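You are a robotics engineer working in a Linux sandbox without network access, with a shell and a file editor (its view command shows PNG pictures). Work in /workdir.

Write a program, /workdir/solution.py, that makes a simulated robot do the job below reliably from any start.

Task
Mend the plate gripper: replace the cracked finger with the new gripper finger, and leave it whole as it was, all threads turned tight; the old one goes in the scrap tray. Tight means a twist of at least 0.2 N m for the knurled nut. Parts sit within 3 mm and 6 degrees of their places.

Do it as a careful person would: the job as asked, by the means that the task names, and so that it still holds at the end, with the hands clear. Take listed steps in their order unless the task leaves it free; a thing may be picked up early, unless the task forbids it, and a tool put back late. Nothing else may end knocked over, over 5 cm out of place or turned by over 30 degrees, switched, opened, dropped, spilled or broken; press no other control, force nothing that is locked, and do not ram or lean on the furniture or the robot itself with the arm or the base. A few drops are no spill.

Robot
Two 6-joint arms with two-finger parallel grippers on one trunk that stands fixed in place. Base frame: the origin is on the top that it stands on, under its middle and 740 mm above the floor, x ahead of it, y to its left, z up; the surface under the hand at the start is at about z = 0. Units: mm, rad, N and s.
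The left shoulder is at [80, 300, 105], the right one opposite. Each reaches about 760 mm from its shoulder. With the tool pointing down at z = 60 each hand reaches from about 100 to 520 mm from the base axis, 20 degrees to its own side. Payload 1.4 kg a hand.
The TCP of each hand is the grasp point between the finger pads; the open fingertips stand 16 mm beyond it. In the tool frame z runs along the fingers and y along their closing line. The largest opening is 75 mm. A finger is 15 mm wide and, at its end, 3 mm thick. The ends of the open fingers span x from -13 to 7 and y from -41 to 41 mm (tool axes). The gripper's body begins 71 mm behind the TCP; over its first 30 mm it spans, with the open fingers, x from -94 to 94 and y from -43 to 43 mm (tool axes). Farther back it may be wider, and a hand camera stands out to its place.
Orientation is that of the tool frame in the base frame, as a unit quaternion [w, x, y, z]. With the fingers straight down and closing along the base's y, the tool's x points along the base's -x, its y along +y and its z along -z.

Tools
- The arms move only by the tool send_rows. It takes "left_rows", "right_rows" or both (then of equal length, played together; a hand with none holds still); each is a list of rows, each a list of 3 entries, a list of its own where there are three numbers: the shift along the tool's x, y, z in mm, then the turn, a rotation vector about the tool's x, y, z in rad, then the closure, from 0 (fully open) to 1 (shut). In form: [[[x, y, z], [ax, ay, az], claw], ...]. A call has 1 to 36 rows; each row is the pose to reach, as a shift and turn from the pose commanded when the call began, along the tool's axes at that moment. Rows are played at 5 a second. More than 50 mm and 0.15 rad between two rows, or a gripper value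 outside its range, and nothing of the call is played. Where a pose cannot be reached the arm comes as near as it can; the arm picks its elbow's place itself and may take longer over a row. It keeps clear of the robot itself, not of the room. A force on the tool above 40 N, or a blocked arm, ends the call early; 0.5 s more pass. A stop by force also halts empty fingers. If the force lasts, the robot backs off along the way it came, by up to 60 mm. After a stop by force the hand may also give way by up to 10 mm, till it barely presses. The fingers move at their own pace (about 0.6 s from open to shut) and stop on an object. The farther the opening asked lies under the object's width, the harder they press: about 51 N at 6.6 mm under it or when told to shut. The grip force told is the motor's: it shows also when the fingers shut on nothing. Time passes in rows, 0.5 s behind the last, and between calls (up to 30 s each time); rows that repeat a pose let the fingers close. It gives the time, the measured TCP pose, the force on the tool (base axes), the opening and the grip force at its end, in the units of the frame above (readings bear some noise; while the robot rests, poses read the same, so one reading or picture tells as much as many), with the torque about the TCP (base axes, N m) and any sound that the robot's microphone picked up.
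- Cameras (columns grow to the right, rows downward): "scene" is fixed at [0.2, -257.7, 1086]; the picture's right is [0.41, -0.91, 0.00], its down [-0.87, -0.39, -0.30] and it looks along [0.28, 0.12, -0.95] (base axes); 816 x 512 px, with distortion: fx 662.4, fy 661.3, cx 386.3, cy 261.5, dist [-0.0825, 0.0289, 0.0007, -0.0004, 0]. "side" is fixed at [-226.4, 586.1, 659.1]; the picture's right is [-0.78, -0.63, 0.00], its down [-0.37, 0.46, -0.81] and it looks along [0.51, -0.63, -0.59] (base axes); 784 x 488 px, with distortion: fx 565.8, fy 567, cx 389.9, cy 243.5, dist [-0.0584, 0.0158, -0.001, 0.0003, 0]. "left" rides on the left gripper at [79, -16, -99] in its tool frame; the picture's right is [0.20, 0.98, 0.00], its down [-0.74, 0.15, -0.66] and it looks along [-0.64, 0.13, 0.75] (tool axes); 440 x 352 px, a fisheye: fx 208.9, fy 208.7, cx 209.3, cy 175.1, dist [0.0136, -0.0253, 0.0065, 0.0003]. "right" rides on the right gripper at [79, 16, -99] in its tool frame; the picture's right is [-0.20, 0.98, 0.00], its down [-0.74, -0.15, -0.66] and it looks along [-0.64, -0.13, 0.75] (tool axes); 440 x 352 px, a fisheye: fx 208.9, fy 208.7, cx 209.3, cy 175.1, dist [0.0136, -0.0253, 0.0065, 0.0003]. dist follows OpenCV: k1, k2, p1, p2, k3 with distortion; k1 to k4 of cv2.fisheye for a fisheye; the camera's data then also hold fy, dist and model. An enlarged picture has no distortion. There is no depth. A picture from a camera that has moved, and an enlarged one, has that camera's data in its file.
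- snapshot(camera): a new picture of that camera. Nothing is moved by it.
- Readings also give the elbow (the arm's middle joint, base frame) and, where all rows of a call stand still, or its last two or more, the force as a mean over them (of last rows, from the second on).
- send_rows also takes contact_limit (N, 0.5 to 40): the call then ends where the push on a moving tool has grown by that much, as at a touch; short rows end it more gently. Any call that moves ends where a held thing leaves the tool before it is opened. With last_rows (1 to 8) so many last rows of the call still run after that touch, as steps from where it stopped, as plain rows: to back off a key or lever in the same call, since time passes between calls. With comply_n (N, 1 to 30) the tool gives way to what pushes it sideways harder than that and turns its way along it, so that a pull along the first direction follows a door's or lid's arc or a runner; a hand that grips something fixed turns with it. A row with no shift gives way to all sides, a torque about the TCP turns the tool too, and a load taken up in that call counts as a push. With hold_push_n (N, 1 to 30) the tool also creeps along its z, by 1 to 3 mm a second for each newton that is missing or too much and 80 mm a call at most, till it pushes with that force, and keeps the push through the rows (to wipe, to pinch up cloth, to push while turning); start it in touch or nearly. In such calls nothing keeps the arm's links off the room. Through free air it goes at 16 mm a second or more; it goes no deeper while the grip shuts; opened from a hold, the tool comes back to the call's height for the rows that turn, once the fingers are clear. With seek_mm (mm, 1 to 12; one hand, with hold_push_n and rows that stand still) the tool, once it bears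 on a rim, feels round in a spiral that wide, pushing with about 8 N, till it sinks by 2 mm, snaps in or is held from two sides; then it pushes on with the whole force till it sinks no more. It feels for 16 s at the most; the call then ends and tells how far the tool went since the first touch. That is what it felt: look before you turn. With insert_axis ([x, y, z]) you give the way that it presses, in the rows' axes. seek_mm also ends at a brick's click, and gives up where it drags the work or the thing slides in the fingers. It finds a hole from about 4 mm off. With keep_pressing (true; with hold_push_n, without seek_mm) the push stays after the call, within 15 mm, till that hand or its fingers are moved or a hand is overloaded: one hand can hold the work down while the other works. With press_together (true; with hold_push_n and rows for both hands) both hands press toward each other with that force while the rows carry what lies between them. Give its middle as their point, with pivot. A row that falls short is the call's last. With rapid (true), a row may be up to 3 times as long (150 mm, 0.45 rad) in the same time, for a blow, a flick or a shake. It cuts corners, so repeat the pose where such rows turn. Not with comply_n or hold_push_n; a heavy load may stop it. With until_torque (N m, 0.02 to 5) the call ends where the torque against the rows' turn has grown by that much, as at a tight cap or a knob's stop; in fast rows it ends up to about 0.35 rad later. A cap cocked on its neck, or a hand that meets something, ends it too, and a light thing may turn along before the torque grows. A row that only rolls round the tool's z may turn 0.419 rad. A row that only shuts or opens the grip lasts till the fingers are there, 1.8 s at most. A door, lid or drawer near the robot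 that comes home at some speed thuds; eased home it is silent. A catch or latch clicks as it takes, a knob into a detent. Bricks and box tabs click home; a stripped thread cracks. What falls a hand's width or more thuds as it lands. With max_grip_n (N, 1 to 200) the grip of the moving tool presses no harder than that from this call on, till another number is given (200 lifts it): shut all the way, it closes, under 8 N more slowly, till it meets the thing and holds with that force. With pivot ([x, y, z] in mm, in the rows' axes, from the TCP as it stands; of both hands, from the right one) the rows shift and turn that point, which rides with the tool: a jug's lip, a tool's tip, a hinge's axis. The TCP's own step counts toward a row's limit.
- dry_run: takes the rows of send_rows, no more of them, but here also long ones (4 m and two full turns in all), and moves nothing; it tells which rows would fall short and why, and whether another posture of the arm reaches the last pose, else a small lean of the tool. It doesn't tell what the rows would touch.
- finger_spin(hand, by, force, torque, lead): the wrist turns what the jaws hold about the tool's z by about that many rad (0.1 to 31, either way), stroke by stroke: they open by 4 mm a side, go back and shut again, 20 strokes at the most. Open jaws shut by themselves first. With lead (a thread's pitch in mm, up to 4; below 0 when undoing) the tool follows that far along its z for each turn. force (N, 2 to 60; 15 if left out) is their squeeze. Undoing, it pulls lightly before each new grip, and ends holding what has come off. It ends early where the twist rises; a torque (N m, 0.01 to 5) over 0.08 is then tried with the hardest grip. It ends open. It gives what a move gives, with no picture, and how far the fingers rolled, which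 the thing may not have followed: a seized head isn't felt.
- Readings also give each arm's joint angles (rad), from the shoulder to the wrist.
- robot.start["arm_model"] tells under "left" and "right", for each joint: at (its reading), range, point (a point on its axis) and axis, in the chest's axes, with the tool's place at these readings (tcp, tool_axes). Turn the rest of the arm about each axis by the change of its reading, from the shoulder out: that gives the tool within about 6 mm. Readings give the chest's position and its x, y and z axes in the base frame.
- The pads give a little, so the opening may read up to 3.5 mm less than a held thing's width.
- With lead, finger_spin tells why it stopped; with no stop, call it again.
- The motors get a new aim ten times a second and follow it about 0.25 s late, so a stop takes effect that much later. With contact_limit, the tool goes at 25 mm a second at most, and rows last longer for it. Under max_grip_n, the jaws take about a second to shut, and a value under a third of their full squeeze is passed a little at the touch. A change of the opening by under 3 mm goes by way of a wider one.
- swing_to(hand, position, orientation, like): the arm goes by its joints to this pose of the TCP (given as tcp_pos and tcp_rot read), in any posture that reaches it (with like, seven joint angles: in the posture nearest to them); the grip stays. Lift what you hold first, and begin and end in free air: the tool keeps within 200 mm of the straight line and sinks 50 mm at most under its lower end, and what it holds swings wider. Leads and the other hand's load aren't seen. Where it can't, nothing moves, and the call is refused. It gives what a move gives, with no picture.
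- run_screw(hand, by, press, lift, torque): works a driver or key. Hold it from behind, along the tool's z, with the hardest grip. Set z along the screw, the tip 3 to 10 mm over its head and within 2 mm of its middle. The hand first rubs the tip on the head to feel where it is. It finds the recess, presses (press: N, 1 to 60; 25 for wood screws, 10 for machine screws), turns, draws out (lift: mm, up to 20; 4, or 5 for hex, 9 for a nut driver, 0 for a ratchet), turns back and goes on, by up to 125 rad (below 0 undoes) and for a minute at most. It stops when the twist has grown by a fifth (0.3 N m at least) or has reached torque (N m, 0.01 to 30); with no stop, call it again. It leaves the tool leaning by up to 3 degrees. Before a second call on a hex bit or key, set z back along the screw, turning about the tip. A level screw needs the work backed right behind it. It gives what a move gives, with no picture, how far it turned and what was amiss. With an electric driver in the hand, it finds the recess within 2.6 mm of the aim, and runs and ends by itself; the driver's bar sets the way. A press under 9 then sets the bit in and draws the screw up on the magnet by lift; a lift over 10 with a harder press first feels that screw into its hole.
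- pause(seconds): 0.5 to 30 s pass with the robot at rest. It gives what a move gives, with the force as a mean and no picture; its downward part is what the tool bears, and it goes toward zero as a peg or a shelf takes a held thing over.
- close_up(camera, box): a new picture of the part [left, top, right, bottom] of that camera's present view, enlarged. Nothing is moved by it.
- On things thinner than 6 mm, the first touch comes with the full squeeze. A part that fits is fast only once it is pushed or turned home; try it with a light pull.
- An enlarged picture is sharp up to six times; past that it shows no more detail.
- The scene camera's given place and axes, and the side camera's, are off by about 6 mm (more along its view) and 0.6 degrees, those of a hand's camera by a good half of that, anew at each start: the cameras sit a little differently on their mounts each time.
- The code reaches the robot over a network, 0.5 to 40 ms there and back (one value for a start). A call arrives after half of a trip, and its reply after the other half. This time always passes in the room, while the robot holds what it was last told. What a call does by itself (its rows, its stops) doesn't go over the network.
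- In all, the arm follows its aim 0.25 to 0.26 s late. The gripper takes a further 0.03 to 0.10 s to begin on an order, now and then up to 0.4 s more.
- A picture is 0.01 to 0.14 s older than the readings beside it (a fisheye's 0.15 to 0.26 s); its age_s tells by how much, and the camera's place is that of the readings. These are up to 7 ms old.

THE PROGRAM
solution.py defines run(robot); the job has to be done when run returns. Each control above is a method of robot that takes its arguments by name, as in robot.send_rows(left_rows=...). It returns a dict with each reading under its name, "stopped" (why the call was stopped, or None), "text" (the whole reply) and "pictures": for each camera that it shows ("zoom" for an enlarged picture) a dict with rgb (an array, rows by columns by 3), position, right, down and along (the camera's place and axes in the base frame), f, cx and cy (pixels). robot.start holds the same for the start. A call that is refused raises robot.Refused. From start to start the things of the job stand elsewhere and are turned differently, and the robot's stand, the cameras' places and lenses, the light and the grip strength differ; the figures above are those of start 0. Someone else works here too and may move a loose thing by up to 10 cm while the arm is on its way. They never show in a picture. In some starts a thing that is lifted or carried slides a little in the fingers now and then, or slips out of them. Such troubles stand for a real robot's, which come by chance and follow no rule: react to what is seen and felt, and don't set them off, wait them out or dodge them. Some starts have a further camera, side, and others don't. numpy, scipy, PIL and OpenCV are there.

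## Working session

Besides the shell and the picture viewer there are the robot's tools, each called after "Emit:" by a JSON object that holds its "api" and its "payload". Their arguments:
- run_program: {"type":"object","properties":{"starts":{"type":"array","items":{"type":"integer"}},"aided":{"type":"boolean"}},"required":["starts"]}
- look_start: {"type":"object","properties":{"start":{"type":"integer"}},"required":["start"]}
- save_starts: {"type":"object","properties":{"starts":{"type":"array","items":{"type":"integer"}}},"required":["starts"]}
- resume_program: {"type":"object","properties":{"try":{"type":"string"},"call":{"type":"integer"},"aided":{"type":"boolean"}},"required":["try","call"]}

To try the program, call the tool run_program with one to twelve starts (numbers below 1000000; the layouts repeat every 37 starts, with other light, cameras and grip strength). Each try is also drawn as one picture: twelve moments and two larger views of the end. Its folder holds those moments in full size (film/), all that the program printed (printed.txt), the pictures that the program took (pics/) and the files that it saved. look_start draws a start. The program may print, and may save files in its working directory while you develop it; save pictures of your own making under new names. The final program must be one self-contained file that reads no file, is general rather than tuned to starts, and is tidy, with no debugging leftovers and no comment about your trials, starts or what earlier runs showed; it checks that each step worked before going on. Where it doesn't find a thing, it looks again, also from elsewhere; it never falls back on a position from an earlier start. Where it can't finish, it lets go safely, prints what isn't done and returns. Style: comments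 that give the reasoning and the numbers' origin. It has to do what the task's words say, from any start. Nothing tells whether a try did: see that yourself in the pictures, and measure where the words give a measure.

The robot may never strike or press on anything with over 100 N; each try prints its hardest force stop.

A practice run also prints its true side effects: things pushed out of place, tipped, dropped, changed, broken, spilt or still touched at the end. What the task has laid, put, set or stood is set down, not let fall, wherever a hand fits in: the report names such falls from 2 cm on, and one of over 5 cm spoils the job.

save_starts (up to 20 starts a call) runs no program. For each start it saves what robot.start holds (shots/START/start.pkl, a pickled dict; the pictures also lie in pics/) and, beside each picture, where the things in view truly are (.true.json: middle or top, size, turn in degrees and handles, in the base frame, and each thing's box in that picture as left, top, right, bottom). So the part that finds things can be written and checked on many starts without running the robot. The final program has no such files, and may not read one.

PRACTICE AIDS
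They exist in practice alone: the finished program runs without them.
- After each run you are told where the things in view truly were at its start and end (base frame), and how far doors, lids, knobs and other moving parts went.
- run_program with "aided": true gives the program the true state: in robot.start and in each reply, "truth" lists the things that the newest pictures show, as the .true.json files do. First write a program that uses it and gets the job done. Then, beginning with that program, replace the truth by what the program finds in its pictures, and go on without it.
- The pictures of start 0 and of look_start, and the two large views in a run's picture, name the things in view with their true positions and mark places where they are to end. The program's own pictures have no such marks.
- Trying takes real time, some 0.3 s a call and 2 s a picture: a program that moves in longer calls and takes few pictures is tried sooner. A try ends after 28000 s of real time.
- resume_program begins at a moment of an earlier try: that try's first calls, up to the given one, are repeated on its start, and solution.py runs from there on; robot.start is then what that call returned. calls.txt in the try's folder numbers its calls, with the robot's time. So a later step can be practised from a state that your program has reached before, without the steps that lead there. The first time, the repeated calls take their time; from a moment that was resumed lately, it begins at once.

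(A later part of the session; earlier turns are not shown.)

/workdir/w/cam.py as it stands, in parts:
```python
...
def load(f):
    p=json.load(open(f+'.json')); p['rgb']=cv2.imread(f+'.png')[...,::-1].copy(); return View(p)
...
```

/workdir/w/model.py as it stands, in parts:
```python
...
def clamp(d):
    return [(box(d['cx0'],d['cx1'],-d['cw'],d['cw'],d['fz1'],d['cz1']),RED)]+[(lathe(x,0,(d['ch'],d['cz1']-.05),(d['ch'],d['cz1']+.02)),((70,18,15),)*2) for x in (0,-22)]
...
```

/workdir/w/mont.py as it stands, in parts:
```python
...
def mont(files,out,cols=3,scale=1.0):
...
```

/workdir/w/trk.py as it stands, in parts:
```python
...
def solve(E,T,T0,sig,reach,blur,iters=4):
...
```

```bash
cd /workdir; mkdir -p src; cat > src/a_geom.py <<'E'
import cv2
import numpy as np
from scipy.optimize import least_squares
from scipy.spatial import ConvexHull
from scipy.spatial.transform import Rotation

inv = np.linalg.inv
norm = np.linalg.norm


class Trouble(Exception):
    """A step that could not be done; the text says which."""


# ---------------------------------------------------------------- geometry
# A pose is a 4 x 4 matrix; lengths are in mm and angles in rad.

def turn(vector):
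    return Rotation.from_rotvec(vector).as_matrix()


def pose(position=(0, 0, 0), rotation=np.eye(3)):
    T = np.eye(4)
    T[:3, :3], T[:3, 3] = rotation, position
    return T


def flat(x, y, z, yaw=0.0):
    """The pose of a thing that lies level."""
    return pose((x, y, z), turn([0, 0, yaw]))


def nudge(step):
    """The pose of a shift and a rotation vector, given as six numbers."""
    return pose(step[:3], turn(step[3:]))


def twist(T):
    """The inverse of nudge."""
    return np.r_[T[:3, 3], Rotation.from_matrix(T[:3, :3]).as_rotvec()]


def gap(A, B):
    """Shift and turn from pose A to pose B, in base axes."""
    return twist(pose(B[:3, 3] - A[:3, 3], B[:3, :3] @ A[:3, :3].T))


def moved(T, step):
    """The inverse of gap."""
    return pose(T[:3, 3] + step[:3], turn(step[3:]) @ T[:3, :3])


def raised(T, height):
    return pose((0, 0, height)) @ T


def apply(T, points):
    return np.asarray(points, float) @ T[:3, :3].T + T[:3, 3]


def unit(v):
    return v / (norm(v, axis=-1, keepdims=True) + 1e-12)


def heading(T):
    return np.arctan2(T[1, 0], T[0, 0])


def tilt(T):
    """The angle between a pose's z axis and the vertical."""
    return np.arccos(min(1.0, abs(T[2, 2])))


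def downward(position, yaw=0.0, pitch=0.0):
    """A tool that points down, with its camera looking towards yaw. With pitch the
    fingertips lean that way too, about the line along which the jaws close."""
    return pose(position, turn([0, 0, yaw]) @ turn([0, np.pi - pitch, 0]))

E
cat > src/b_vision.py <<'E'

# ---------------------------------------------------------------- edge fitting

class View:
    """A picture with its lens and the pose that the robot gives for its camera."""

    def __init__(self, picture):
        self.rgb = picture["rgb"]
        self.f = picture["f"]
        self.K = np.array([[self.f, 0, picture["cx"]],
                           [0, picture.get("fy", self.f), picture["cy"]], [0, 0, 1]])
        self.model = picture.get("model")
        self.dist = np.array(picture.get("dist", np.zeros(5)), float)
        axes = np.array([picture["right"], picture["down"], picture["along"]]).T
        self.pose = pose(picture["position"], Rotation.from_matrix(axes).as_matrix())
        self.slopes = {}

    def pixels(self, P):
        """Where points given in camera axes appear."""
        if self.model == "fisheye":
            r = np.hypot(P[..., 0], P[..., 1]) + 1e-9
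            angle = np.arctan2(r, P[..., 2])
            bent = angle * np.polyval(np.r_[self.dist[::-1], 1], angle ** 2)
            x, y = P[..., 0] * bent / r, P[..., 1] * bent / r
        else:
            depth = np.maximum(P[..., 2], 1e-3)
            x, y = P[..., 0] / depth, P[..., 1] / depth
            k1, k2, p1, p2, k3 = self.dist
            r2 = x * x + y * y
            gain = np.polyval([k3, k2, k1, 1], r2)
            x, y = (x * gain + 2 * p1 * x * y + p2 * (r2 + 2 * x * x),
                    y * gain + 2 * p2 * x * y + p1 * (r2 + 2 * y * y))
        return np.stack([x, y], -1) * np.diag(self.K)[:2] + self.K[:2, 2]

    def rays(self, uv):
        undo = cv2.fisheye.undistortPoints if self.model == "fisheye" else cv2.undistortPoints
        xy = undo(np.asarray(uv, float).reshape(-1, 1, 2), self.K, self.dist).reshape(-1, 2)
        return unit(np.c_[xy, np.ones(len(xy))])

    def shows(self, uv, margin=3):
        h, w = self.rgb.shape[:2]
        off = np.abs(uv - [(w - 1) / 2, (h - 1) / 2])
        ok = (off < [w / 2 - margin, h / 2 - margin]).all(-1)
        if self.model == "fisheye":  # its picture is a disc as wide as the frame
            ok &= norm(off, axis=-1) < w / 2 - 4 - margin
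        return ok

    def slope(self, blur):
        """Colour gradients relative to the local brightness, so that shade matters little.
        A step of s in log colour gives a peak of about s."""
        if blur not in self.slopes:
            rgb = self.rgb.astype(np.float32)
            level = cv2.GaussianBlur(rgb, (0, 0), 2.5 * blur) + DARK_LEVEL
            soft = cv2.GaussianBlur(rgb, (0, 0), blur)
            self.slopes[blur] = [cv2.Sobel(soft, cv2.CV_32F, *way) * (2.5 * blur / 8) / level
                                 for way in ((1, 0), (0, 1))]
        return self.slopes[blur]


class Shape:
    """A rigid thing made of convex solids (corner points, colours), with points along its edges."""

    def __init__(self, solids, spacing=3.0):
        self.planes, self.balls, points, ways = [], [], [], []
        self.colours = np.array([colours for _, colours in solids], float)
        self.corners = np.vstack([corners for corners, _ in solids])
        for corners, _ in solids:
            hull = ConvexHull(corners)
            faces = hull.equations
            self.planes.append(faces[np.unique(faces.round(4) + 0.0, axis=0, return_index=True)[1]])
            self.balls.append(((corners.max(0) + corners.min(0)) / 2, norm(np.ptp(corners, axis=0)) / 2))
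            for face, neighbours in enumerate(hull.neighbors):
                for k, other in enumerate(neighbours):
                    a, b = corners[np.delete(hull.simplices[face], k)]
                    if other > face and faces[face, :3] @ faces[other, :3] < 0.9999 and norm(b - a) > 0.3:
                        n = max(1, round(norm(b - a) / spacing))
                        points += [a + (b - a) * (i + 0.5) / n for i in range(n)]
                        ways += [unit(b - a)] * n
        self.points, self.ways = np.array(points), np.array(ways)


def cast(things, rays, up):
    """Depth and colour that rays from the camera meet among (shape, pose in camera) pairs."""
    depth = np.full(len(rays), np.inf)
    colour = np.tile(np.array(TABLE, float), (len(rays), 1))
    for shape, T in things:
        origin, ways, top = inv(T)[:3, 3], rays @ T[:3, :3], up @ T[:3, :3]
        for planes, (centre, radius), colours in zip(shape.planes, shape.balls, shape.colours):
            along = ways @ (centre - origin)
            near = np.flatnonzero(((centre - origin) @ (centre - origin) - along ** 2 < radius ** 2)
                                  & (along - radius < depth))
            if not len(near):
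                continue
            facing = ways[near] @ planes[:, :3].T
            facing[np.abs(facing) < 1e-9] = 1e-9
            reach = -(planes[:, :3] @ origin + planes[:, 3]) / facing
            entries = np.where(facing < 0, reach, -np.inf)
            entry, leave = entries.max(1), np.where(facing > 0, reach, np.inf).min(1)
            hit = (0 < entry) & (entry < np.minimum(leave, depth[near]))
            depth[near[hit]] = entry[hit]
            sideways = planes[entries[hit].argmax(1), :3] @ top < 0.6
            colour[near[hit]] = colours[sideways.astype(int)]
    return depth, colour


class Outline:
    """The edge points of a shape that a view should show, with the colour step across each."""

    def __init__(self, view, shape, T, others, up):
        self.view = view
        P = apply(T, shape.points)
        seen = np.flatnonzero(view.shows(view.pixels(P)) & (P[:, 2] > 10))
        P, ways = P[seen], shape.ways[seen] @ T[:3, :3].T
        distance, rays = norm(P, axis=1), unit(P)
        across = np.cross(rays, ways)
        end_on = norm(across, axis=1) < 0.25
        across = unit(across)

        def sides(which, angle):
            offset = angle * across[which]
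            depth, colour = cast([(shape, T)] + others,
                                 unit(np.vstack([rays[which] - offset, rays[which] + offset])), up)
            return depth.reshape(2, -1), np.log(colour + DARK_LEVEL).reshape(2, -1, 3)

        depth, colour = sides(slice(None), 0.05 / distance[:, None])
        step = colour[1] - colour[0]
        keep = np.flatnonzero((np.abs(depth.min(0) - distance) < 1) & (norm(step, axis=1) > 0.25) & ~end_on)
        # A face under 1.5 px wide blurs into the next one and would shift the edge.
        keep = keep[np.abs(sides(keep, 1.5 / view.f)[1] - colour[:, keep]).sum((0, 2)) < 0.4]
        self.points = shape.points[seen[keep]]
        self.step, self.size = unit(step[keep]), norm(step[keep], axis=1)
        uv = view.pixels(P[keep])
        normals = unit(view.pixels(P[keep] + 0.1 * ways[keep]) - uv)[:, ::-1] * [-1, 1]
        side = ((view.pixels(P[keep] + 0.1 * across[keep]) - uv) * normals).sum(1)
        self.normals = normals * np.sign(side)[:, None]

    def strength(self, uv, blur, which=slice(None)):
        """How well the picture shows each point's step at its row of pixels uv."""
        uv, normals = uv.astype(np.float32), self.normals[which]
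        gx, gy = [np.einsum("nmc,nc->nm", cv2.remap(g, uv[..., 0], uv[..., 1], cv2.INTER_LINEAR),
                            self.step[which]) for g in self.view.slope(blur)]
        nx, ny = normals[:, :1], normals[:, 1:]
        return gx * nx + gy * ny - 0.5 * np.abs(gy * nx - gx * ny)

    def match(self, T, reach, blur):
        """Looks for each step within reach pixels across its edge; keeps places and weights."""
        uv = self.view.pixels(apply(T, self.points))
        offsets = np.arange(-reach - 1, reach + 1.01, 0.5)
        s = self.strength(uv[:, None] + offsets[None, :, None] * self.normals[:, None], blur)
        mid = s[:, 1:-1]
        peak = (mid >= s[:, :-2]) & (mid > s[:, 2:]) & (mid > 0.06)
        worth = peak * np.minimum(mid / self.size[:, None], 0.6) * np.exp(-0.5 * (offsets[1:-1] / reach) ** 2)
        best, row = worth.argmax(1) + 1, np.arange(len(s))
        a, b, c = s[row, best - 1], s[row, best], s[row, best + 1]
        offset = offsets[best] + 0.5 * np.clip(0.5 * (a - c) / np.minimum(a - 2 * b + c, -1e-6), -1, 1)
        self.found = uv + offset[:, None] * self.normals
        self.weight = (worth.max(1) > 0) * np.clip(b / 0.25, 0, 1)

    def misfit(self, T):
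        return ((self.view.pixels(apply(T, self.points)) - self.found) * self.normals).sum(1)


def slide(outline, T, angle, rolls=(0,), scales=(1,)):
    """Slides an outline over the picture by up to that angle; gives the pose that fits best."""
    view = outline.view
    blur = 2.0 if angle * view.f < 45 else 3.0
    which = np.linspace(0, len(outline.points) - 1, min(len(outline.points), 300)).astype(int)
    steps = np.arange(-angle * view.f, angle * view.f + 1, blur)
    shifts = np.stack(np.meshgrid(steps, steps), -1).reshape(-1, 2)
    centre = apply(T, outline.points).mean(0)
    best = -np.inf
    for roll in rolls:
        for scale in scales:
            trial = pose(centre * scale, turn(unit(centre) * roll)) @ pose(-centre) @ T
            uv = view.pixels(apply(trial, outline.points[which]))
            score = np.clip(outline.strength(uv[:, None] + shifts, blur, which), -0.15, 0.4).mean(0)
            if score.max() > best:
                best, chosen, shift = score.max(), trial, shifts[score.argmax()]
    a, b = view.rays([view.pixels(centre), view.pixels(centre) + shift])
    return pose(rotation=turn(np.cross(a, b))) @ chosen


class Fit:
    """The pose of a shape in a camera, fitted to the edges in one or more of its views.

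    T is the first guess and prior the pose that is expected, within spread (three shifts and
    three turns, in the shape's axes). others are the things around it and up is the vertical,
    both in camera axes. share tells how much of the outline was found, info how firmly the
    edges fix the pose.
    """

    def __init__(self, views, shape, T, prior, spread, others, up, reaches=(8, 8, 5, 3, 2)):
        self.share, self.count, self.info = 0.0, 0, np.zeros((6, 6))
        firmness = np.diag(np.asarray(spread, float) ** -2)
        for reach in reaches:
            self.outlines = [o for o in (Outline(v, shape, T, others, up) for v in views) if len(o.points) > 5]
            if not self.outlines:
                break
            for outline in self.outlines:
                outline.match(T, reach, max(0.8, reach / 4))
            scale = max(0.35, reach / 4)
            found = np.concatenate([o.weight for o in self.outlines])
            for _ in range(4):
                r = self.misfit(T)
                J = np.stack([(self.misfit(T @ nudge(1e-4 * e)) - r) / 1e-4 for e in np.eye(6)], 1)
                # Far matches count little, and neighbours on one edge share about two thirds of their error.
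                weight = 0.3 * found / (1 + (r / scale) ** 2) ** 2 / scale ** 2
                self.info = J.T @ (J * weight[:, None])
                pull = J.T @ (weight * r) + firmness @ twist(inv(prior) @ T)
                T = T @ nudge(-np.linalg.solve(self.info + firmness, pull))
            self.good = (found > 0) & (np.abs(self.misfit(T)) < 1)
            self.share, self.count = self.good.mean(), self.good.sum()
        self.T = T

    def misfit(self, T):
        return np.concatenate([o.misfit(T) for o in self.outlines])

E
cat > src/c_models.py <<'E'

# ---------------------------------------------------------------- the things
# Sizes were measured by fitting these solids to pictures taken from all round; they hold to
# about 0.2 mm. Colours (top, side) are rough: only the way in which they change at an edge counts.

TABLE = (120, 142, 165)
STEEL = ((205, 198, 182), (140, 134, 120))
PLATE = ((140, 135, 120), (105, 100, 90))
RED = ((205, 62, 52), (140, 35, 28))
BLACK = ((30, 29, 27), (26, 25, 23))
KNOB = ((62, 60, 56), (38, 36, 34))
CASTING = ((68, 65, 60), (48, 46, 42))
RAIL = ((170, 165, 155), (80, 76, 70))
WHITE = ((245, 240, 225), (150, 146, 135))
YELLOW = ((225, 165, 30), (200, 145, 25))
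BLUE = ((60, 115, 195), (35, 80, 160))
BROWN = ((165, 100, 68), (115, 65, 42))
GRIPPER = ((42, 41, 40), (42, 41, 40))
DARK_LEVEL = 40  # added before ratios are taken, so that grain in dark parts doesn't count

SPAN = 116.0  # between the two studs
PIN = -22.0   # the locating pin, from its stud
FINGER_SEAT, CLAMP_SEAT, NUT_SEAT = 36.6, 47.3, 57.0  # heights of the parts' undersides
FINGER_THICK, CLAMP_THICK, NUT_HEIGHT = 10.7, 9.7, 17.4


def prism(outline, z0, z1):
    return np.array([[x, y, z] for z in (z0, z1) for x, y in outline], float)


def box(x0, x1, y0, y1, z0, z1):
    return prism([(x0, y0), (x1, y0), (x1, y1), (x0, y1)], z0, z1)


def lathe(x, y, *rings, sides=16):
    """A round solid about (x, y), from (radius, height) pairs."""
    return np.array([[x + r * np.cos(a), y + r * np.sin(a), z] for r, z in rings
                     for a in np.arange(sides) * 2 * np.pi / sides])


def hole(x, radius, z, colour):
    """A hole is drawn as a dark spot."""
    return lathe(x, 0, (radius, z - 0.05), (radius, z + 0.02)), (colour, colour)


def rounded(x0, x1, y0, y1, z0, z1, r):
    """A box whose upright and upper edges are rounded."""
    centres = [(x1 - r, y1 - r), (x0 + r, y1 - r), (x0 + r, y0 + r), (x1 - r, y0 + r)]
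    rings = [(r, z0)] + [(r * np.cos(e), z1 - r + r * np.sin(e)) for e in np.arange(4) * np.pi / 6]
    return np.array([[x + out * np.cos(a), y + out * np.sin(a), z] for out, z in rings
                     for k, (x, y) in enumerate(centres) for a in (2 * k + np.arange(3)) * np.pi / 4])


# Each loose part has its origin in its underside, on the stud's axis, and x away from the finger's tip.

def finger_solids(pad):
    return [(prism([(11.4, -12.2), (11.4, 12.2), (-30, 12.2), (-40.2, 7.05), (-32.7, -11.95)], 0, FINGER_THICK), STEEL),
            (prism([(-32.7, -11.95), (-40.2, 7.05), (-135, 7.05), (-135, -1.95), (-120, -8.9)], 0, FINGER_THICK), STEEL),
            (box(-132, -98.1, 7.05, 10.9, 1.8, 9.4), pad),
            hole(0, 3.6, FINGER_THICK, (45, 38, 34)), hole(PIN, 3.6, FINGER_THICK, (45, 38, 34))]


def clamp_solids():
    return [(box(-32.7, 10.7, -12.6, 12.6, 0, CLAMP_THICK), RED),
            hole(0, 3.8, CLAMP_THICK, (70, 18, 15)), hole(PIN, 3.8, CLAMP_THICK, (70, 18, 15))]


def nut_solids():
    return [(lathe(0, 0, (12.4, 4.3), (12.4, NUT_HEIGHT), sides=24), KNOB),
            (lathe(0, 0, (8, 0), (8, 4.3)), KNOB), hole(0, 3.0, NUT_HEIGHT, (18, 17, 16))]


def lifted(solids, height):
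    return [(corners + [0, 0, height], colours) for corners, colours in solids]


def unit_solids():
    """All that stays on the plate gripper. Its origin is on the table, under the stud of the
    side to be mended; x points to the motor and y to the other stud."""
    def across(x0, x1, y, z0, z1):
        return box(x0, x1, y, SPAN - y, z0, z1)

    both = [(box(-33.7, 13.3, -13.65, 13.65, 27.5, FINGER_SEAT), BLACK),
            (lathe(-93.1, -21.95, (4, 6.8), (4, 7)), WHITE)]
    sound = (lifted(finger_solids(BLUE), FINGER_SEAT) + lifted(clamp_solids(), CLAMP_SEAT)
             + lifted(nut_solids(), NUT_SEAT))
    return both + [(corners * [1, -1, 1] + [0, SPAN, 0], colours) for corners, colours in both + sound] + [
        (across(-123, 153.6, -31.8, 0, 6.8), PLATE), (across(-116.2, -103.95, -27.1, 6.8, 35.2), WHITE),
        (across(-23.2, 30.6, -20.95, 6.8, 19.1), CASTING), (across(-20.2, -13.1, -18.3, 19.1, 26), RAIL),
        (across(-0.05, 6.95, -18.3, 19.1, 26), RAIL), (rounded(30.8, 112.8, 14, SPAN - 14, 8.8, 62, 5.1), YELLOW),
        (across(141.2, 150.3, 8.8, 6.8, 74.9), (PLATE[0], (80, 76, 68)))]


def jaw_solids(opening):
    """The robot's own two jaws, in tool axes."""
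    kink = [[7.85, -0.3, -13.4], [7.85, 6.85, -13.4], [-16.9, 0, -1], [-16.9, 4.85, -1]]
    tip = [[7.55, 0, 13.8], [7.55, 2.2, 13.8], [-3.5, 0, 14.25], [-3.5, 1.6, 14.25]]
    root = [[7.45, 1.75, -55], [7.45, 24.45, -55], [14.85, 1.75, -67], [14.85, 19.6, -67]]
    back = [[-65.5, y, z] for y in (3.1, 17.6) for z in (-57, -67)]
    return [((np.array(corners) + [0, opening / 2, 0]) * [1, side, 1], GRIPPER)
            for side in (1, -1) for corners in (tip + kink, kink + root + back)]


PALM = [(box(-75, 20, -50, 50, -100, -69), GRIPPER)]

E
cat > src/d_arm.py <<'E'

# ---------------------------------------------------------------- an arm

# How far each joint stays behind its aim on account of friction, going up and going down (rad).
# These are means over long free moves; each arm refines them as it goes.
FRICTION = np.array([[0.006, 0.020, 0.013, 0.014, 0.016, 0.014],
                     [-0.006, -0.021, -0.021, -0.014, -0.015, -0.013]])
JOINTS = [0, 1, 3, 4, 5, 6]  # the third of the seven readings is no joint on this arm
LEVER = np.array([1, 1, 1, 150, 150, 150])  # weighs a turn as the shift that it makes 150 mm away


class Arm:
    """Moves one hand to true poses, although its joints rub and its readings are off.

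    Friction: every joint is aimed beyond its goal by as much as it stays behind.
    Readings: the true pose is that of the joints plus an offset each, on a base that is
    shifted a little. A Kalman filter learns these twelve numbers from the hand's camera.
    """

    def __init__(self, robot, side):
        self.robot, self.side = robot, side
        model, chest = robot.start["arm_model"][side], np.array(robot.start["chest position"])
        self.zero = np.array(model["at"])[JOINTS]
        self.points = np.array(model["point"])[JOINTS] + chest
        self.axes = unit(np.array(model["axis"])[JOINTS])
        self.zero_tool = pose(model["tcp"] + chest, Rotation.from_matrix(np.array(model["tool_axes"]).T).as_matrix())
        # Room at the stops for the friction's lead; the elbow is straight at 0.24 and is kept bent.
        self.low, self.high = np.array(model["range"])[JOINTS].T + [[0.035], [-0.035]]
        self.low[2] = 0.55
        self.friction = FRICTION.copy()
        self.error = np.zeros(12)
        self.doubt = np.diag(np.r_[[0.04] * 6, 8, 8, 2, 0.005, 0.005, 0.015] ** 2)
        self.claw = 0.0
        self.read(robot.start)
        self.aim = None  # the joint angles of the commanded pose, where that is known
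        given = View(robot.start["pictures"][side]).pose
        self.eye = inv(self.read_tool) @ given  # the camera's pose in tool axes

    # -- kinematics

    def chain(self, q):
        """The tool's pose at joint angles q, and its Jacobian (shift and turn, base axes)."""
        T, points, axes = np.eye(4), [], []
        for point, axis, angle in zip(self.points, self.axes, q - self.zero):
            points.append(apply(T, point))
            axes.append(T[:3, :3] @ axis)
            R = cv2.Rodrigues(axis * angle)[0]
            T = T @ pose(point - R @ point, R)
        T = T @ self.zero_tool
        return T, np.c_[np.cross(axes, T[:3, 3] - points), axes].T

    def tool(self, q=None):
        """The true pose of the tool, at the present readings or at q."""
        return nudge(self.error[6:]) @ self.chain((self.q if q is None else q) + self.error[:6])[0]

    def camera(self):
        return self.tool() @ self.eye

    def joints(self, T, near=None, lean=False):
        """Readings at which the tool truly has pose T, and by how many mm they miss it.
        With lean, the tool may tilt as far as the reach needs."""
        goal = inv(nudge(self.error[6:])) @ T
        weight = np.array([1, 1, 1, 3, 3, 150]) if lean else LEVER
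        start = np.clip(self.q if near is None else near, self.low + 1e-6, self.high - 1e-6)
        fit = least_squares(lambda q: weight * gap(goal, self.chain(q + self.error[:6])[0]), start,
                            lambda q: weight[:, None] * self.chain(q + self.error[:6])[1],
                            bounds=(self.low, self.high), xtol=1e-6, max_nfev=40)
        return fit.x, norm(fit.fun[[0, 1, 2, 5]] if lean else fit.fun)

    def read(self, reply):
        """Takes in a reply. The joints read to 0.1 degree only; the tool's pose refines them."""
        side = self.side
        self.read_tool = pose(reply[side + "_tcp_pos"],
                              Rotation.from_quat(np.roll(reply[side + "_tcp_rot"], -1)).as_matrix())
        q = np.array(reply[side + "_joint angles"])[JOINTS]
        T, J = self.chain(q)
        weight = 1 / np.array([0.12] * 3 + [0.001] * 3)
        A = np.vstack([weight[:, None] * J, np.eye(6) / 0.0006])
        self.q = q + np.linalg.lstsq(A, np.r_[weight * gap(T, self.read_tool), np.zeros(6)], rcond=None)[0]
        self.opening = reply[side + "_gripper_width"]
        self.force = np.array(reply[side + "_contact_force"])
        self.torque = np.array(reply[side + "_torque"])

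    def learn(self, tool, noise):
        """Takes in a true pose of the tool that was seen, with its covariance (base axes)."""
        # The gears have about 0.2 degree of play, so a part of each offset is new every time.
        self.doubt[:6, :6] += np.eye(6) * 0.003 ** 2
        now = self.tool()
        H = np.c_[self.chain(self.q + self.error[:6])[1], np.eye(6)]
        H[:3, 9:] = np.cross(np.eye(3), now[:3, 3]).T
        gain = self.doubt @ H.T @ inv(H @ self.doubt @ H.T + noise)
        self.error += gain @ gap(now, tool)
        self.doubt -= gain @ H @ self.doubt

    # -- motion

    def anchor(self):
        """Rows count from the commanded pose, which no reading tells: this sets it (in free air)."""
        T = self.chain(self.q)[0]
        self.aim = self.q.copy()
        self.read(self.robot.swing_to(hand=self.side, position=T[:3, 3].tolist(),
                                      orientation=np.roll(Rotation.from_matrix(T[:3, :3]).as_quat(), 1).tolist()))

    def send(self, aims, hold=1, **options):
        """Plays a list of joint aims as rows."""
        poses, last = [], self.aim
        for aim in aims:  # a row may be 50 mm and 0.15 rad long
            step = gap(self.chain(last)[0], self.chain(aim)[0])
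            n = int(max(norm(step[:3]) / 42, norm(step[3:]) / 0.135)) + 1
            poses += [last + (aim - last) * (i + 1) / n for i in range(n)]
            last = aim
        poses += [last] * hold
        while poses:
            part, poses = poses[:36], poses[36:]
            back = inv(self.chain(self.aim)[0])
            steps = [twist(back @ self.chain(q)[0]) for q in part]
            rows = [[s[:3].tolist(), s[3:].tolist(), self.claw] for s in steps]
            reply = self.robot.send_rows(**{self.side + "_rows": rows}, **options)
            self.read(reply)
            self.aim = part[-1]
            if reply["stopped"]:
                self.aim = self.q.copy()
                return reply["stopped"]
        return None

    def follow(self, path, hold=1, **options):
        """Goes through joint angles, each joint aimed ahead by its friction in the way that it goes."""
        aims, lead, last = [], self.aim - self.q, self.q
        start, way = self.q, np.zeros(6)
        for k, q in enumerate(path):
            moving = np.abs(q - last) > 0.0004
            way = np.where(moving, np.sign(q - last), way)
            lead = np.where(way > 0, self.friction[0], np.where(way < 0, self.friction[1], self.friction.mean(0)))
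            if k == 0:  # take up the friction first, so that all joints set off together
                aims.append(last + lead)
            aims.append(q + lead)
            last = np.where(moving, q, last)
        stopped = self.send(aims, hold, **options)
        return stopped, way

    def line(self, goal, speed, lean=False):
        """Joint angles along the straight line to a pose, one set for each row."""
        start = self.tool()
        step = gap(start, goal)
        n = int(max(norm(step[:3]) / (speed * 0.2), norm(step[3:]) / 0.11)) + 1
        path, q = [], self.q
        for i in range(1, n + 1):
            q, miss = self.joints(moved(start, step * i / n), q, lean)
            path.append(q)
        return path, miss

    def go(self, goal, speed=100, lean=False, **options):
        path, miss = self.line(goal, speed, lean)
        if miss > 3:
            raise Trouble("a place is out of the %s arm's reach" % self.side)
        return self.follow(path, **options)[0]

    def settle(self, goal, tolerance=0.4, tries=5):
        """Brings the tool to rest on a pose nearby, in free air."""
        target = self.joints(goal)[0]
        for _ in range(tries):
            off = gap(self.tool(), goal)
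            if norm(off[:3]) < tolerance and norm(off[3:]) < 0.015 * tolerance:
                break
            before = self.q
            _, way = self.follow([target])
            went = (self.q - before) * way
            for j in np.flatnonzero(way):
                row, lag = int(way[j] < 0), self.aim[j] - self.q[j]
                if went[j] > 0.001 or abs(lag) > abs(self.friction[row, j]):
                    self.friction[row, j] += 0.8 * (lag - self.friction[row, j])
        return gap(self.tool(), goal)

    def grip(self, opening, **options):
        """Sets the jaws, with the arm at rest."""
        self.claw = float(np.clip(1 - opening / 75, 0, 1))
        return self.send([self.aim], 2, **options)

E
cat > w/build.sh <<'E'
#!/bin/bash
# usage: w/build.sh extra.py...  -> solution.py = src/*.py + extras
cd /workdir; cat src/[a-z]_*.py "$@" > solution.py; python3 -c "import ast;ast.parse(open('solution.py').read())"
E
chmod +x w/build.sh
cat > w/x1.py <<'E'
def run(robot):
    np.set_printoptions(linewidth=200,suppress=True,precision=2)
    a=Arm(robot,'right'); a.anchor()
    a.go(downward([300,-290,130])); a.go(downward([318,-58,115]))
    rng=np.random.default_rng(0)
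    orig=a.send
    def send(aims,hold=1,**k):
        b=a.q; r=orig(aims,hold,**k)
        e=gap(a.tool(),G[0]); print('    ',e[:3],np.degrees(e[3:]),'dq',((a.q-b)*1000).round(1),'left',((a.joints(G[0])[0]-a.q)*1000).round(1),'lag',((a.aim-a.q)*1000).round(0)); return r
    a.send=send; G=[None]
    for i in range(8):
        G[0]=g=moved(downward([318,-58,115]),np.r_[rng.normal(0,1.5,3),rng.normal(0,.005,3)])
        print('goal',i); a.settle(g)
        if i%3==2:
            print(' descent'); G[0]=raised(g,-10); a.go(G[0],25); G[0]=raised(g,-20); a.go(G[0],25); G[0]=g; a.go(g,50)
E
w/build.sh w/x1.py
```

```text
(no output)
```

Emit:
{"api": "run_program", "payload": {"starts": [0], "aided": true}}

```text
start 0: the program ran to its end; ended at 58 s after 47 calls; force stops 0; side effects: none; picture: runs/008_start0/film.png
truly, at the start (base frame, mm): gripper finger middle [257.0, 58.0, 42.0], turned 90.0 degrees; finger clamp middle [307.0, 58.0, 52.0], turned -90.0 degrees; gripper finger middle [261.0, -190.0, 23.0], turned -122.0 degrees; finger clamp middle [307.0, -58.0, 52.0], turned -90.0 degrees; knurled nut middle [318.0, 58.0, 65.0], turned -90.0 degrees; knurled nut middle [318.0, -58.0, 65.0], turned -90.0 degrees; cracked finger middle [257.0, -58.0, 42.0], turned -90.0 degrees; scrap top [319.0, 237.0, 4.0], turned -120.0 degrees; scrap tray middle [319.0, 237.0, 15.0], turned -120.0 degrees; leaflet middle [559.0, -326.0, 133.0], turned -80.0 degrees; spares rest middle [262.0, -191.0, 9.0], turned -122.0 degrees
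truly, at the end (base frame, mm): gripper finger middle [257.0, 58.0, 42.0], turned 90.0 degrees; finger clamp middle [307.0, 58.0, 52.0], turned -90.0 degrees; gripper finger middle [261.0, -190.0, 23.0], turned -122.0 degrees; finger clamp middle [307.0, -58.0, 52.0], turned -90.0 degrees; knurled nut middle [318.0, 58.0, 65.0], turned -90.0 degrees; knurled nut middle [318.0, -58.0, 65.0], turned -90.0 degrees; cracked finger middle [257.0, -58.0, 42.0], turned -90.0 degrees; scrap top [319.0, 237.0, 4.0], turned -120.0 degrees; scrap tray middle [319.0, 237.0, 15.0], turned -120.0 degrees; spares rest middle [262.0, -191.0, 9.0], turned -122.0 degrees; leaflet middle [559.0, -326.0, 133.0], turned -80.0 degrees
 1.]
     [0.23 0.57 0.21] [ 0.19 -0.19  0.07] dq [-2.6  2.1 -2.4  1.3 -2.7  1.3] left [ 0.7 -2.3  2.  -4.3 -0.5 -0.5] lag [ -4.  -5. -15. -13. -13.  13.]
     [ 1.    0.09 -0.05] [ 0.15 -0.08 -0.19] dq [ 2.9 -2.7  2.6 -1.8  0.6 -1.6] left [-2.2  0.4 -0.6 -2.5 -1.1  1.1] lag [ -2. -23.  11. -15. -14. -11.]
     [ 0.29 -0.12  0.16] [ 0.   -0.24  0.06] dq [-2.7  3.  -3.   0.7 -3.6  1.7] left [ 0.5 -2.6  2.4 -3.1  2.6 -0.6] lag [ -4.  -5. -13. -18. -12.  12.]
 descent
     [-1.54 -0.39 -1.18] [-0.1   0.39 -0.01] dq [  0.   -4.   38.3 -44.    5.4  -1.3] left [ 0.5  0.3  5.4  0.7 -2.8  0.7] lag [ -1. -23.  16. -16.  15. -11.]
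     [-0.64 -1.04  0.8 ] [-0.15  0.11  0.1 ] dq [  1.    2.5  44.8 -43.9  -3.6   3. ] left [-0.5 -1.6 -0.5  5.2  0.8 -2.3] lag [ -2.  16.  10. -12. -11.  10.]
     [0.21 1.49 2.92] [ 0.3  -0.08  0.02] dq [ -1.9  -1.8 -67.8  77.    4.   -3.2] left [  1.3   0.7 -12.9   7.8  -3.2   1. ] lag [ -2. -23. -26.  21.  14. -11.]
goal 6
     [1.41 0.56 2.89] [ 0.33 -0.57  0.01] dq [ 1.9 -0.3 -5.1  3.6 -4.1 -4.1] left [-0.3 -4.8 -6.2 -0.3  1.8 -0.5] lag [ -2. -28. -20.  13. -10. -12.]
     [-0.98  0.17 -0.35] [0.02 0.27 0.09] dq [-1.  -5.5 -7.3 -1.9  5.   0.3] left [ 0.7  0.7  1.1  1.6 -3.2 -0.9] lag [ -2. -27. -17.  -1.  14. -13.]
     [-0.65  0.26  0.37] [0.1  0.05 0.1 ] dq [-0.2  2.4  0.   1.4 -1.3 -0.1] left [ 0.9 -1.7  1.1  0.1 -1.9 -0.8] lag [ -1.  16.  12.  13. -13. -13.]
     [0.02 0.65 0.39] [ 0.03 -0.03 -0.17] dq [-0.1 -2.5  4.  -1.2 -1.9 -4.8] left [ 1.   0.9 -2.9  1.4 -0.   4. ] lag [ -1. -26.   9.  -1. -12.  -9.]
     [-0.46  0.75  0.58] [ 0.15 -0.05 -0.04] dq [-0.6  2.8 -3.2  2.1  1.5  1.8] left [ 1.6 -1.9  0.3 -0.8 -1.5  2.2] lag [ -1.  15. -17.  12.  -0.  15.]
goal 7
     [ 0.83  0.68 -0.16] [-0.03  0.2  -0.01] dq [ -0.2  20.9 -28.7  18.5  -1.1  -2. ] left [ -0.7   7.9 -10.3   5.6  -1.8  -0.5] lag [ -5.  23. -28.  18. -14. -11.]
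     [ 0.01 -0.02 -0.78] [-0.03  0.19 -0.02] dq [ 0.1  5.1 -9.9  5.  -0.   0. ] left [-0.8  2.8 -0.4  0.6 -1.7 -0.5] lag [ -5.  24. -26.  17. -15. -11.]
     [-0.1  -0.05 -0.74] [-0.04  0.22 -0.01] dq [-0.1 -0.1  0.2 -0.6  0.  -0.1] left [-0.7  2.9 -0.6  1.2 -1.8 -0.5] lag [ -6.  27. -27.  18. -17. -11.]
     [-0.35 -0.16  0.51] [ 0.35 -0.29 -0.09] dq [ -0.1  12.8 -12.2  10.8  -0.1  -1.4] left [-0.6 -9.9 11.6 -9.6 -1.6  0.9] lag [ -6.  16. -15.   8. -18. -10.]
     [-1.23 -1.15 -0.66] [-0.16  0.11  0.18] dq [-0.9 -6.1  3.  -8.1 -2.6  3.7] left [ 0.3 -3.8  8.6 -1.5  0.9 -2.7] lag [ -6. -30.  18. -19. -17.  11.]
```

```bash
cd /workdir
cat > w/x2.py <<'E'
def run(robot):
    import pickle
    a=Arm(robot,'right'); a.anchor()
    a.go(downward([300,-290,130])); a.go(downward([318,-58,122]))
    q0=a.q.copy(); L=[]
    amp=np.array([.5,1.3,1.3,1,1,1])*1e-3
    seq=list(range(0,33,3))+list(range(30,-33,-3))+list(range(-30,25,3))+[18,12,6,0,-6,-12,-18,-21,-24,0,15,18,21,21,21,21,24,27]
    for s in seq:
        a.send([q0+amp*s*[1,1,-1,1,1,1]],0); L.append((a.aim-q0,a.q-q0,a.force,a.torque))
    pickle.dump(L,open('L.pkl','wb'))
E
w/build.sh w/x2.py
```

```text
(no output)
```

Emit:
{"api": "run_program", "payload": {"starts": [0], "aided": true}}

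```text
start 0: the program ran to its end; ended at 56 s after 72 calls; force stops 0; side effects: none; picture: runs/009_start0/film.png
truly, at the start (base frame, mm): gripper finger middle [257.0, 58.0, 42.0], turned 90.0 degrees; finger clamp middle [307.0, 58.0, 52.0], turned -90.0 degrees; gripper finger middle [261.0, -190.0, 23.0], turned -122.0 degrees; finger clamp middle [307.0, -58.0, 52.0], turned -90.0 degrees; knurled nut middle [318.0, 58.0, 65.0], turned -90.0 degrees; knurled nut middle [318.0, -58.0, 65.0], turned -90.0 degrees; cracked finger middle [257.0, -58.0, 42.0], turned -90.0 degrees; scrap top [319.0, 237.0, 4.0], turned -120.0 degrees; scrap tray middle [319.0, 237.0, 15.0], turned -120.0 degrees; leaflet middle [559.0, -326.0, 133.0], turned -80.0 degrees; spares rest middle [262.0, -191.0, 9.0], turned -122.0 degrees
truly, at the end (base frame, mm): gripper finger middle [257.0, 58.0, 42.0], turned 90.0 degrees; finger clamp middle [307.0, 58.0, 52.0], turned -90.0 degrees; gripper finger middle [261.0, -190.0, 23.0], turned -122.0 degrees; finger clamp middle [307.0, -58.0, 52.0], turned -90.0 degrees; knurled nut middle [318.0, 58.0, 65.0], turned -90.0 degrees; knurled nut middle [318.0, -58.0, 65.0], turned -90.0 degrees; cracked finger middle [257.0, -58.0, 42.0], turned -90.0 degrees; scrap top [319.0, 237.0, 4.0], turned -120.0 degrees; scrap tray middle [319.0, 237.0, 15.0], turned -120.0 degrees; spares rest middle [262.0, -191.0, 9.0], turned -122.0 degrees; leaflet middle [559.0, -326.0, 133.0], turned -80.0 degrees
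```

```bash
cd /workdir; cat > w/plot.py <<'E'
import numpy as np, cv2
def plot(series,size=(420,320),title=''):
    im=np.full((size[1],size[0],3),255,np.uint8); P=np.vstack([np.c_[x,y] for x,y in series]); lo,hi=P.min(0),P.max(0); hi=hi+1e-9
    f=lambda p:(np.c_[30+(p[:,0]-lo[0])/(hi[0]-lo[0])*(size[0]-40),size[1]-20-(p[:,1]-lo[1])/(hi[1]-lo[1])*(size[1]-40)]).astype(int)
    for ax in (0,1):
        st=10**np.floor(np.log10((hi[ax]-lo[ax])/2)); 
        if (hi[ax]-lo[ax])/st>10: st*=2
        for v in np.arange(np.ceil(lo[ax]/st)*st,hi[ax],st):
            a,b=lo.copy(),hi.copy(); a[ax]=b[ax]=v; a,b=f(np.array([a,b])); cv2.line(im,tuple(a),tuple(b),(220,220,220)); cv2.putText(im,f'{v:.3g}',(a[0]-8,size[1]-5) if ax==0 else (0,a[1]),0,.35,(0,0,0))
    for (x,y),c in zip(series,[(200,0,0),(0,0,220),(0,150,0),(0,150,200),(150,0,150),(0,0,0)]*3):
        p=f(np.c_[x,y]); cv2.polylines(im,[p],False,c,1,cv2.LINE_AA)
        for q in p: cv2.circle(im,tuple(q),2,c,-1)
    cv2.putText(im,title,(40,14),0,.5,(0,0,0)); return im
E
python3 - <<'E'
import sys; sys.path.insert(0,'w')
from plot import *; from mont import mont; import pickle
L=pickle.load(open('runs/009_start0/L.pkl','rb')); A=np.array([l[0] for l in L])*1e3; Q=np.array([l[1] for l in L])*1e3
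mont([plot([(A[:12,j],Q[:12,j]),(A[11:33,j],Q[11:33,j]),(A[32:52,j],Q[32:52,j]),(A[51:,j],Q[51:,j])],title=f'j{j+1}') for j in range(6)],'w/o.png',3)
E
```

```text
(no output)
```

View /workdir/w/o.png

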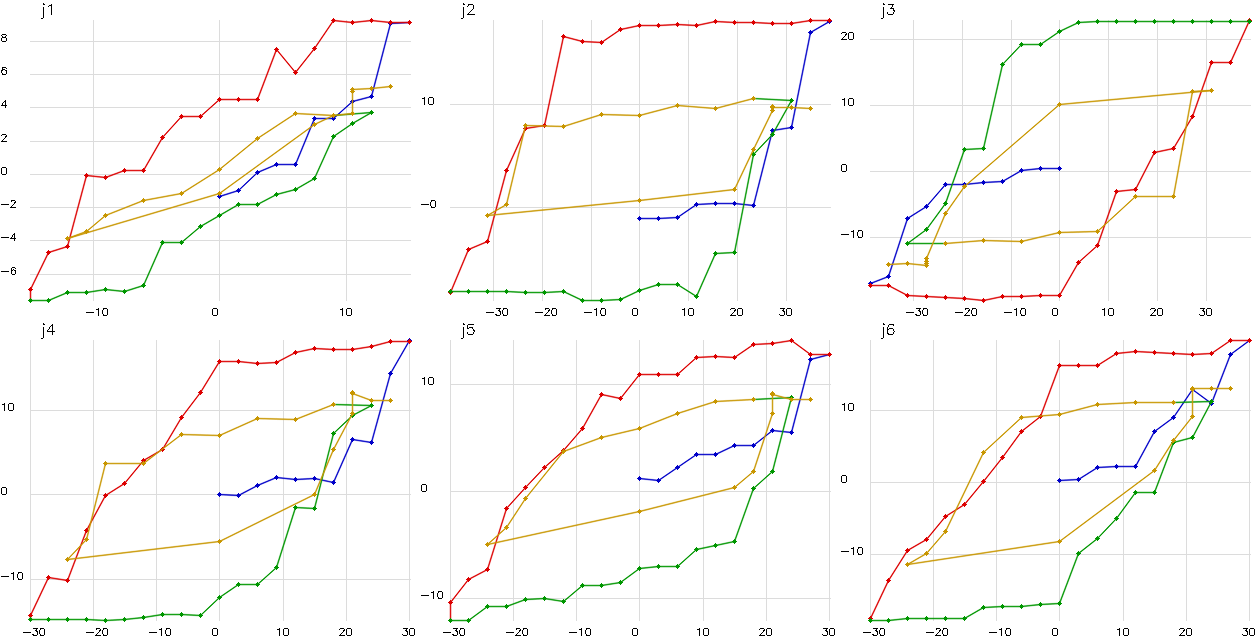

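```bash
cd /workdir
cat > src/e_eyes.py <<'E'

# ---------------------------------------------------------------- looking

UP = np.array([0.0, 0.0, 1.0])


def spots(view, colour, size, most):
    """The pixels at which a patch of that colour, about size px wide, is likeliest."""
    def chroma(rgb):
        tone = np.log(np.asarray(rgb, np.float32) + DARK_LEVEL)
        return tone - 0.7 * tone.mean(-1, keepdims=True)  # brightness counts less than hue

    like = np.exp(-(norm(chroma(view.rgb) - chroma(colour), axis=-1) / 0.35) ** 2)
    like = cv2.GaussianBlur(like, (0, 0), max(0.8, size / 3))
    width = 2 * int(max(size, 6)) + 1
    rows, columns = np.nonzero((like >= cv2.dilate(like, np.ones((width, width)))) & (like > 0.1))
    order = np.argsort(-like[rows, columns])[:most]
    return np.c_[columns, rows][order]


def on_level(view, camera, uv, height):
    """Where the rays of these pixels meet a level plane; camera is the camera's true pose."""
    rays = view.rays(uv) @ camera[:3, :3].T
    return camera[:3, 3] + rays * ((height - camera[2, 3]) / np.minimum(rays[:, 2:], -1e-3))


class Thing:
    """A shape with its pose in the base frame, or in the tool's while a hand holds it."""

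    def __init__(self, name, solids, spacing=2.0):
        self.name, self.shape = name, Shape(solids, spacing)
        self.T, self.holder = None, None

    def where(self):
        return self.T if self.holder is None else self.holder.tool() @ self.T


class Bench:
    """What is known of the things on the table, and the ways of finding out more."""

    def __init__(self, robot):
        self.robot = robot
        self.arms = [Arm(robot, "right"), Arm(robot, "left")]
        self.unit = Thing("plate gripper", unit_solids(), 3.0)
        self.nut = Thing("knurled nut", nut_solids())
        self.clamp = Thing("clamp", clamp_solids())
        self.old = Thing("cracked finger", finger_solids(BROWN))
        self.new = Thing("new finger", finger_solids(BLUE))
        self.things = [self.unit, self.nut, self.clamp, self.old, self.new]
        self.scene = View(robot.start["pictures"]["scene"])
        self.overhead = self.scene.pose

    def seat(self, height):
        return self.unit.T @ flat(0, 0, height)

    def around(self, camera, subject, arm=None):
        """What may hide the subject or lie behind it, in camera axes."""
        back = inv(camera)
        others = [(t.shape, back @ t.where()) for t in self.things if t is not subject and t.T is not None]
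        if arm:
            others.append((Shape(jaw_solids(arm.opening) + PALM, 50), inv(arm.eye)))
        return others

    def picture(self, camera, box=None):
        if box is None:
            return View(self.robot.snapshot(camera=camera)["pictures"][camera])
        return View(self.robot.close_up(camera=camera, box=[int(v) for v in box])["pictures"]["zoom"])

    def close_look(self, arm, point=(10, 0, 5), half=70):
        """An enlarged picture from a hand's camera, round a point in tool axes."""
        lens = View(self.robot.start["pictures"][arm.side])
        size = np.array(lens.rgb.shape[1::-1])
        centre = np.clip(lens.pixels(apply(inv(arm.eye), point)), half, size - half)
        return self.picture(arm.side, np.r_[centre - half, centre + half])

    def calibrate_eye(self, arm):
        """Finds the hand camera's place on its mount from the outline of the open jaws."""
        view = self.close_look(arm, (0, 0, 0), 95)
        given = inv(arm.eye)
        jaws, palm = Shape(jaw_solids(75), 2), [(Shape(PALM, 50), given)]
        guess = slide(Outline(view, jaws, given, palm, -given[:3, 2]), given, 0.06)
        fit = Fit([view], jaws, guess, given, [3.5] * 3 + [0.004] * 3, palm, -given[:3, 2])
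        if fit.share < 0.5:
            return False
        arm.eye = inv(fit.T)
        return True

    def locate(self, arm, views):
        """Corrects the arm's pose by the plate gripper, which is screwed down and level."""
        for angle in (0.04, 0.16):
            camera = arm.camera()
            prior = inv(camera) @ self.unit.T
            others, up = self.around(camera, self.unit, arm), prior[:3, 2]
            outline = Outline(views[0], self.unit.shape, prior, others, up)
            if len(outline.points) < 200:
                return False
            wide = angle > 0.1
            if not wide and np.trace(arm.doubt[:6, :6]) > 0.06 ** 2:
                continue
            guess = slide(outline, prior, angle, *([(-0.08, 0, 0.08), (0.93, 1, 1.07)] if wide else []))
            fit = Fit(views, self.unit.shape, guess, prior, [20] * 3 + [0.1] * 3, others, up)
            if fit.share > 0.55:
                tool = self.unit.T @ inv(fit.T) @ inv(arm.eye)
                G = np.kron(np.eye(2), self.unit.T[:3, :3])
                G[:3, 3:] = G[:3, :3] @ np.cross(np.eye(3), apply(inv(self.unit.T), tool[:3, 3])).T
                noise = G @ inv(fit.info + np.eye(6) * 1e-3) @ G.T + np.diag([0.1 ** 2] * 3 + [0.001 ** 2] * 3)
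                arm.learn(tool, noise)
                return True
        return False

E
cat > w/devhook.py <<'E'

# ======== dev hooks (not part of the final program)
import pickle as _pk, time as _time, traceback as _tb
np.set_printoptions(linewidth=200,suppress=True,precision=2)
_N=[0]; _LOG=[]; _QUIET=[False]
def _overlay(fit,scale=2):
    ims=[];k=0
    for o in fit.outlines:
        im=cv2.resize(o.view.rgb[...,::-1],None,fx=scale,fy=scale,interpolation=cv2.INTER_CUBIC)
        for p,g in zip(o.view.pixels(apply(fit.T,o.points)),fit.good[k:k+len(o.points)]):
            cv2.circle(im,tuple(np.round(((p+.5)*scale-.5)*16).astype(int)),14,(0,255,0) if g else (255,0,255),-1,cv2.LINE_AA,4)
        k+=len(o.points); ims.append(im)
    H=max(i.shape[0] for i in ims)
    return np.hstack([np.pad(i,((0,H-i.shape[0]),(0,0),(0,0))) for i in ims])
_fit0=Fit.__init__
def _fit(self,views,shape,T,prior,*a,**k):
    _fit0(self,views,shape,T,prior,*a,**k)
    if _QUIET[0]: return
    _N[0]+=1; d=twist(inv(prior)@self.T)
    print(f'   fit{_N[0]:03d} n={len(shape.points)} share {self.share:.2f} cnt {self.count} d',d[:3].round(1),np.degrees(d[3:]).round(1))
    if self.outlines: cv2.imwrite(f'fit{_N[0]:03d}.jpg',_overlay(self))
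Fit.__init__=_fit
class _Rec:
    def __init__(s,robot): s._r=robot; s.start=robot.start; s.Refused=robot.Refused; _LOG.append(('start',{},robot.start)); s.clock=0
    def __getattr__(s,n):
        def call(**k):
            try: r=getattr(s._r,n)(**k)
            except s.Refused as e:
                print('   REFUSED',n,e); _LOG.append((n,k,('refused',str(e)))); raise
            _LOG.append((n,k,r)); s.clock=r.get('clock',s.clock)
            if n not in('snapshot','close_up','dry_run'):
                extra=[l for l in r['text'].split('\n') if not l.startswith(('clock','left_','right_','chest','left joints','right joints'))]
                if extra or r['stopped']: print(f'   [{len(_LOG)-1} {n} t={s.clock}]',r['stopped'],extra)
            return r
        return call
_run0=run
def run(robot):
    try: _run0(_Rec(robot))
    finally: _pk.dump(_LOG,open('log.pkl','wb'))
E
cat > w/x3.py <<'E'
def rel(b,a,tag):
    d=gap(downward((0,0,0)),inv(b.unit.T)@a.tool()); print(tag,'U',d[:3],np.degrees(d[3:]),'w',a.opening,'F',a.force,'M',a.torque,'lag',((a.aim-a.q)*1e3).round())
def begin(robot):
    b=Bench(robot); a=b.arms[0]
    b.unit.T=flat(318,-58,0); b.nut.T=b.seat(NUT_SEAT); b.clamp.T=b.seat(CLAMP_SEAT); b.old.T=b.seat(FINGER_SEAT)
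    a.anchor(); a.go(downward([300,-290,130])); b.calibrate_eye(a)
    U=b.unit.T
    a.go(U@downward([-20,0,125]),hold=2); b.locate(a,[b.picture(a.side)]); rel(b,a,'first')
    a.go(U@downward([0,0,100])); a.grip(45); a.settle(U@downward([0,0,100]),1); b.locate(a,[b.picture(a.side)]); rel(b,a,'hover')
    a.go(U@downward([0,0,76]),40); a.settle(U@downward([0,0,76]),.7); b.locate(a,[b.picture(a.side),b.close_look(a)]); rel(b,a,'down')
    a.settle(U@downward([0,0,76]),.7); rel(b,a,'down')
    a.grip(0); rel(b,a,'grip')
    b.locate(a,[b.picture(a.side),b.close_look(a)]); rel(b,a,'grip')
    return b,a
def run(robot):
    b,a=begin(robot)
    for i in range(3):
        r=robot.finger_spin(hand='right',by=-12,force=30,lead=-1.0); a.read(r); rel(b,a,'spun')
        print([t for t in r['truth'] if 'nut' in t['name']] if 'truth' in r else '')
        robot.pause(seconds=.5)
        b.locate(a,[b.picture(a.side),b.close_look(a)]); rel(b,a,'spun')
        r=robot.close_up(camera='side',box=[350,205,430,265]); print([(t['centre'],t['yaw']) for t in r['truth'] if 'nut' in t['name']])
E
w/build.sh w/x3.py w/devhook.py
```

```text
(no output)
```

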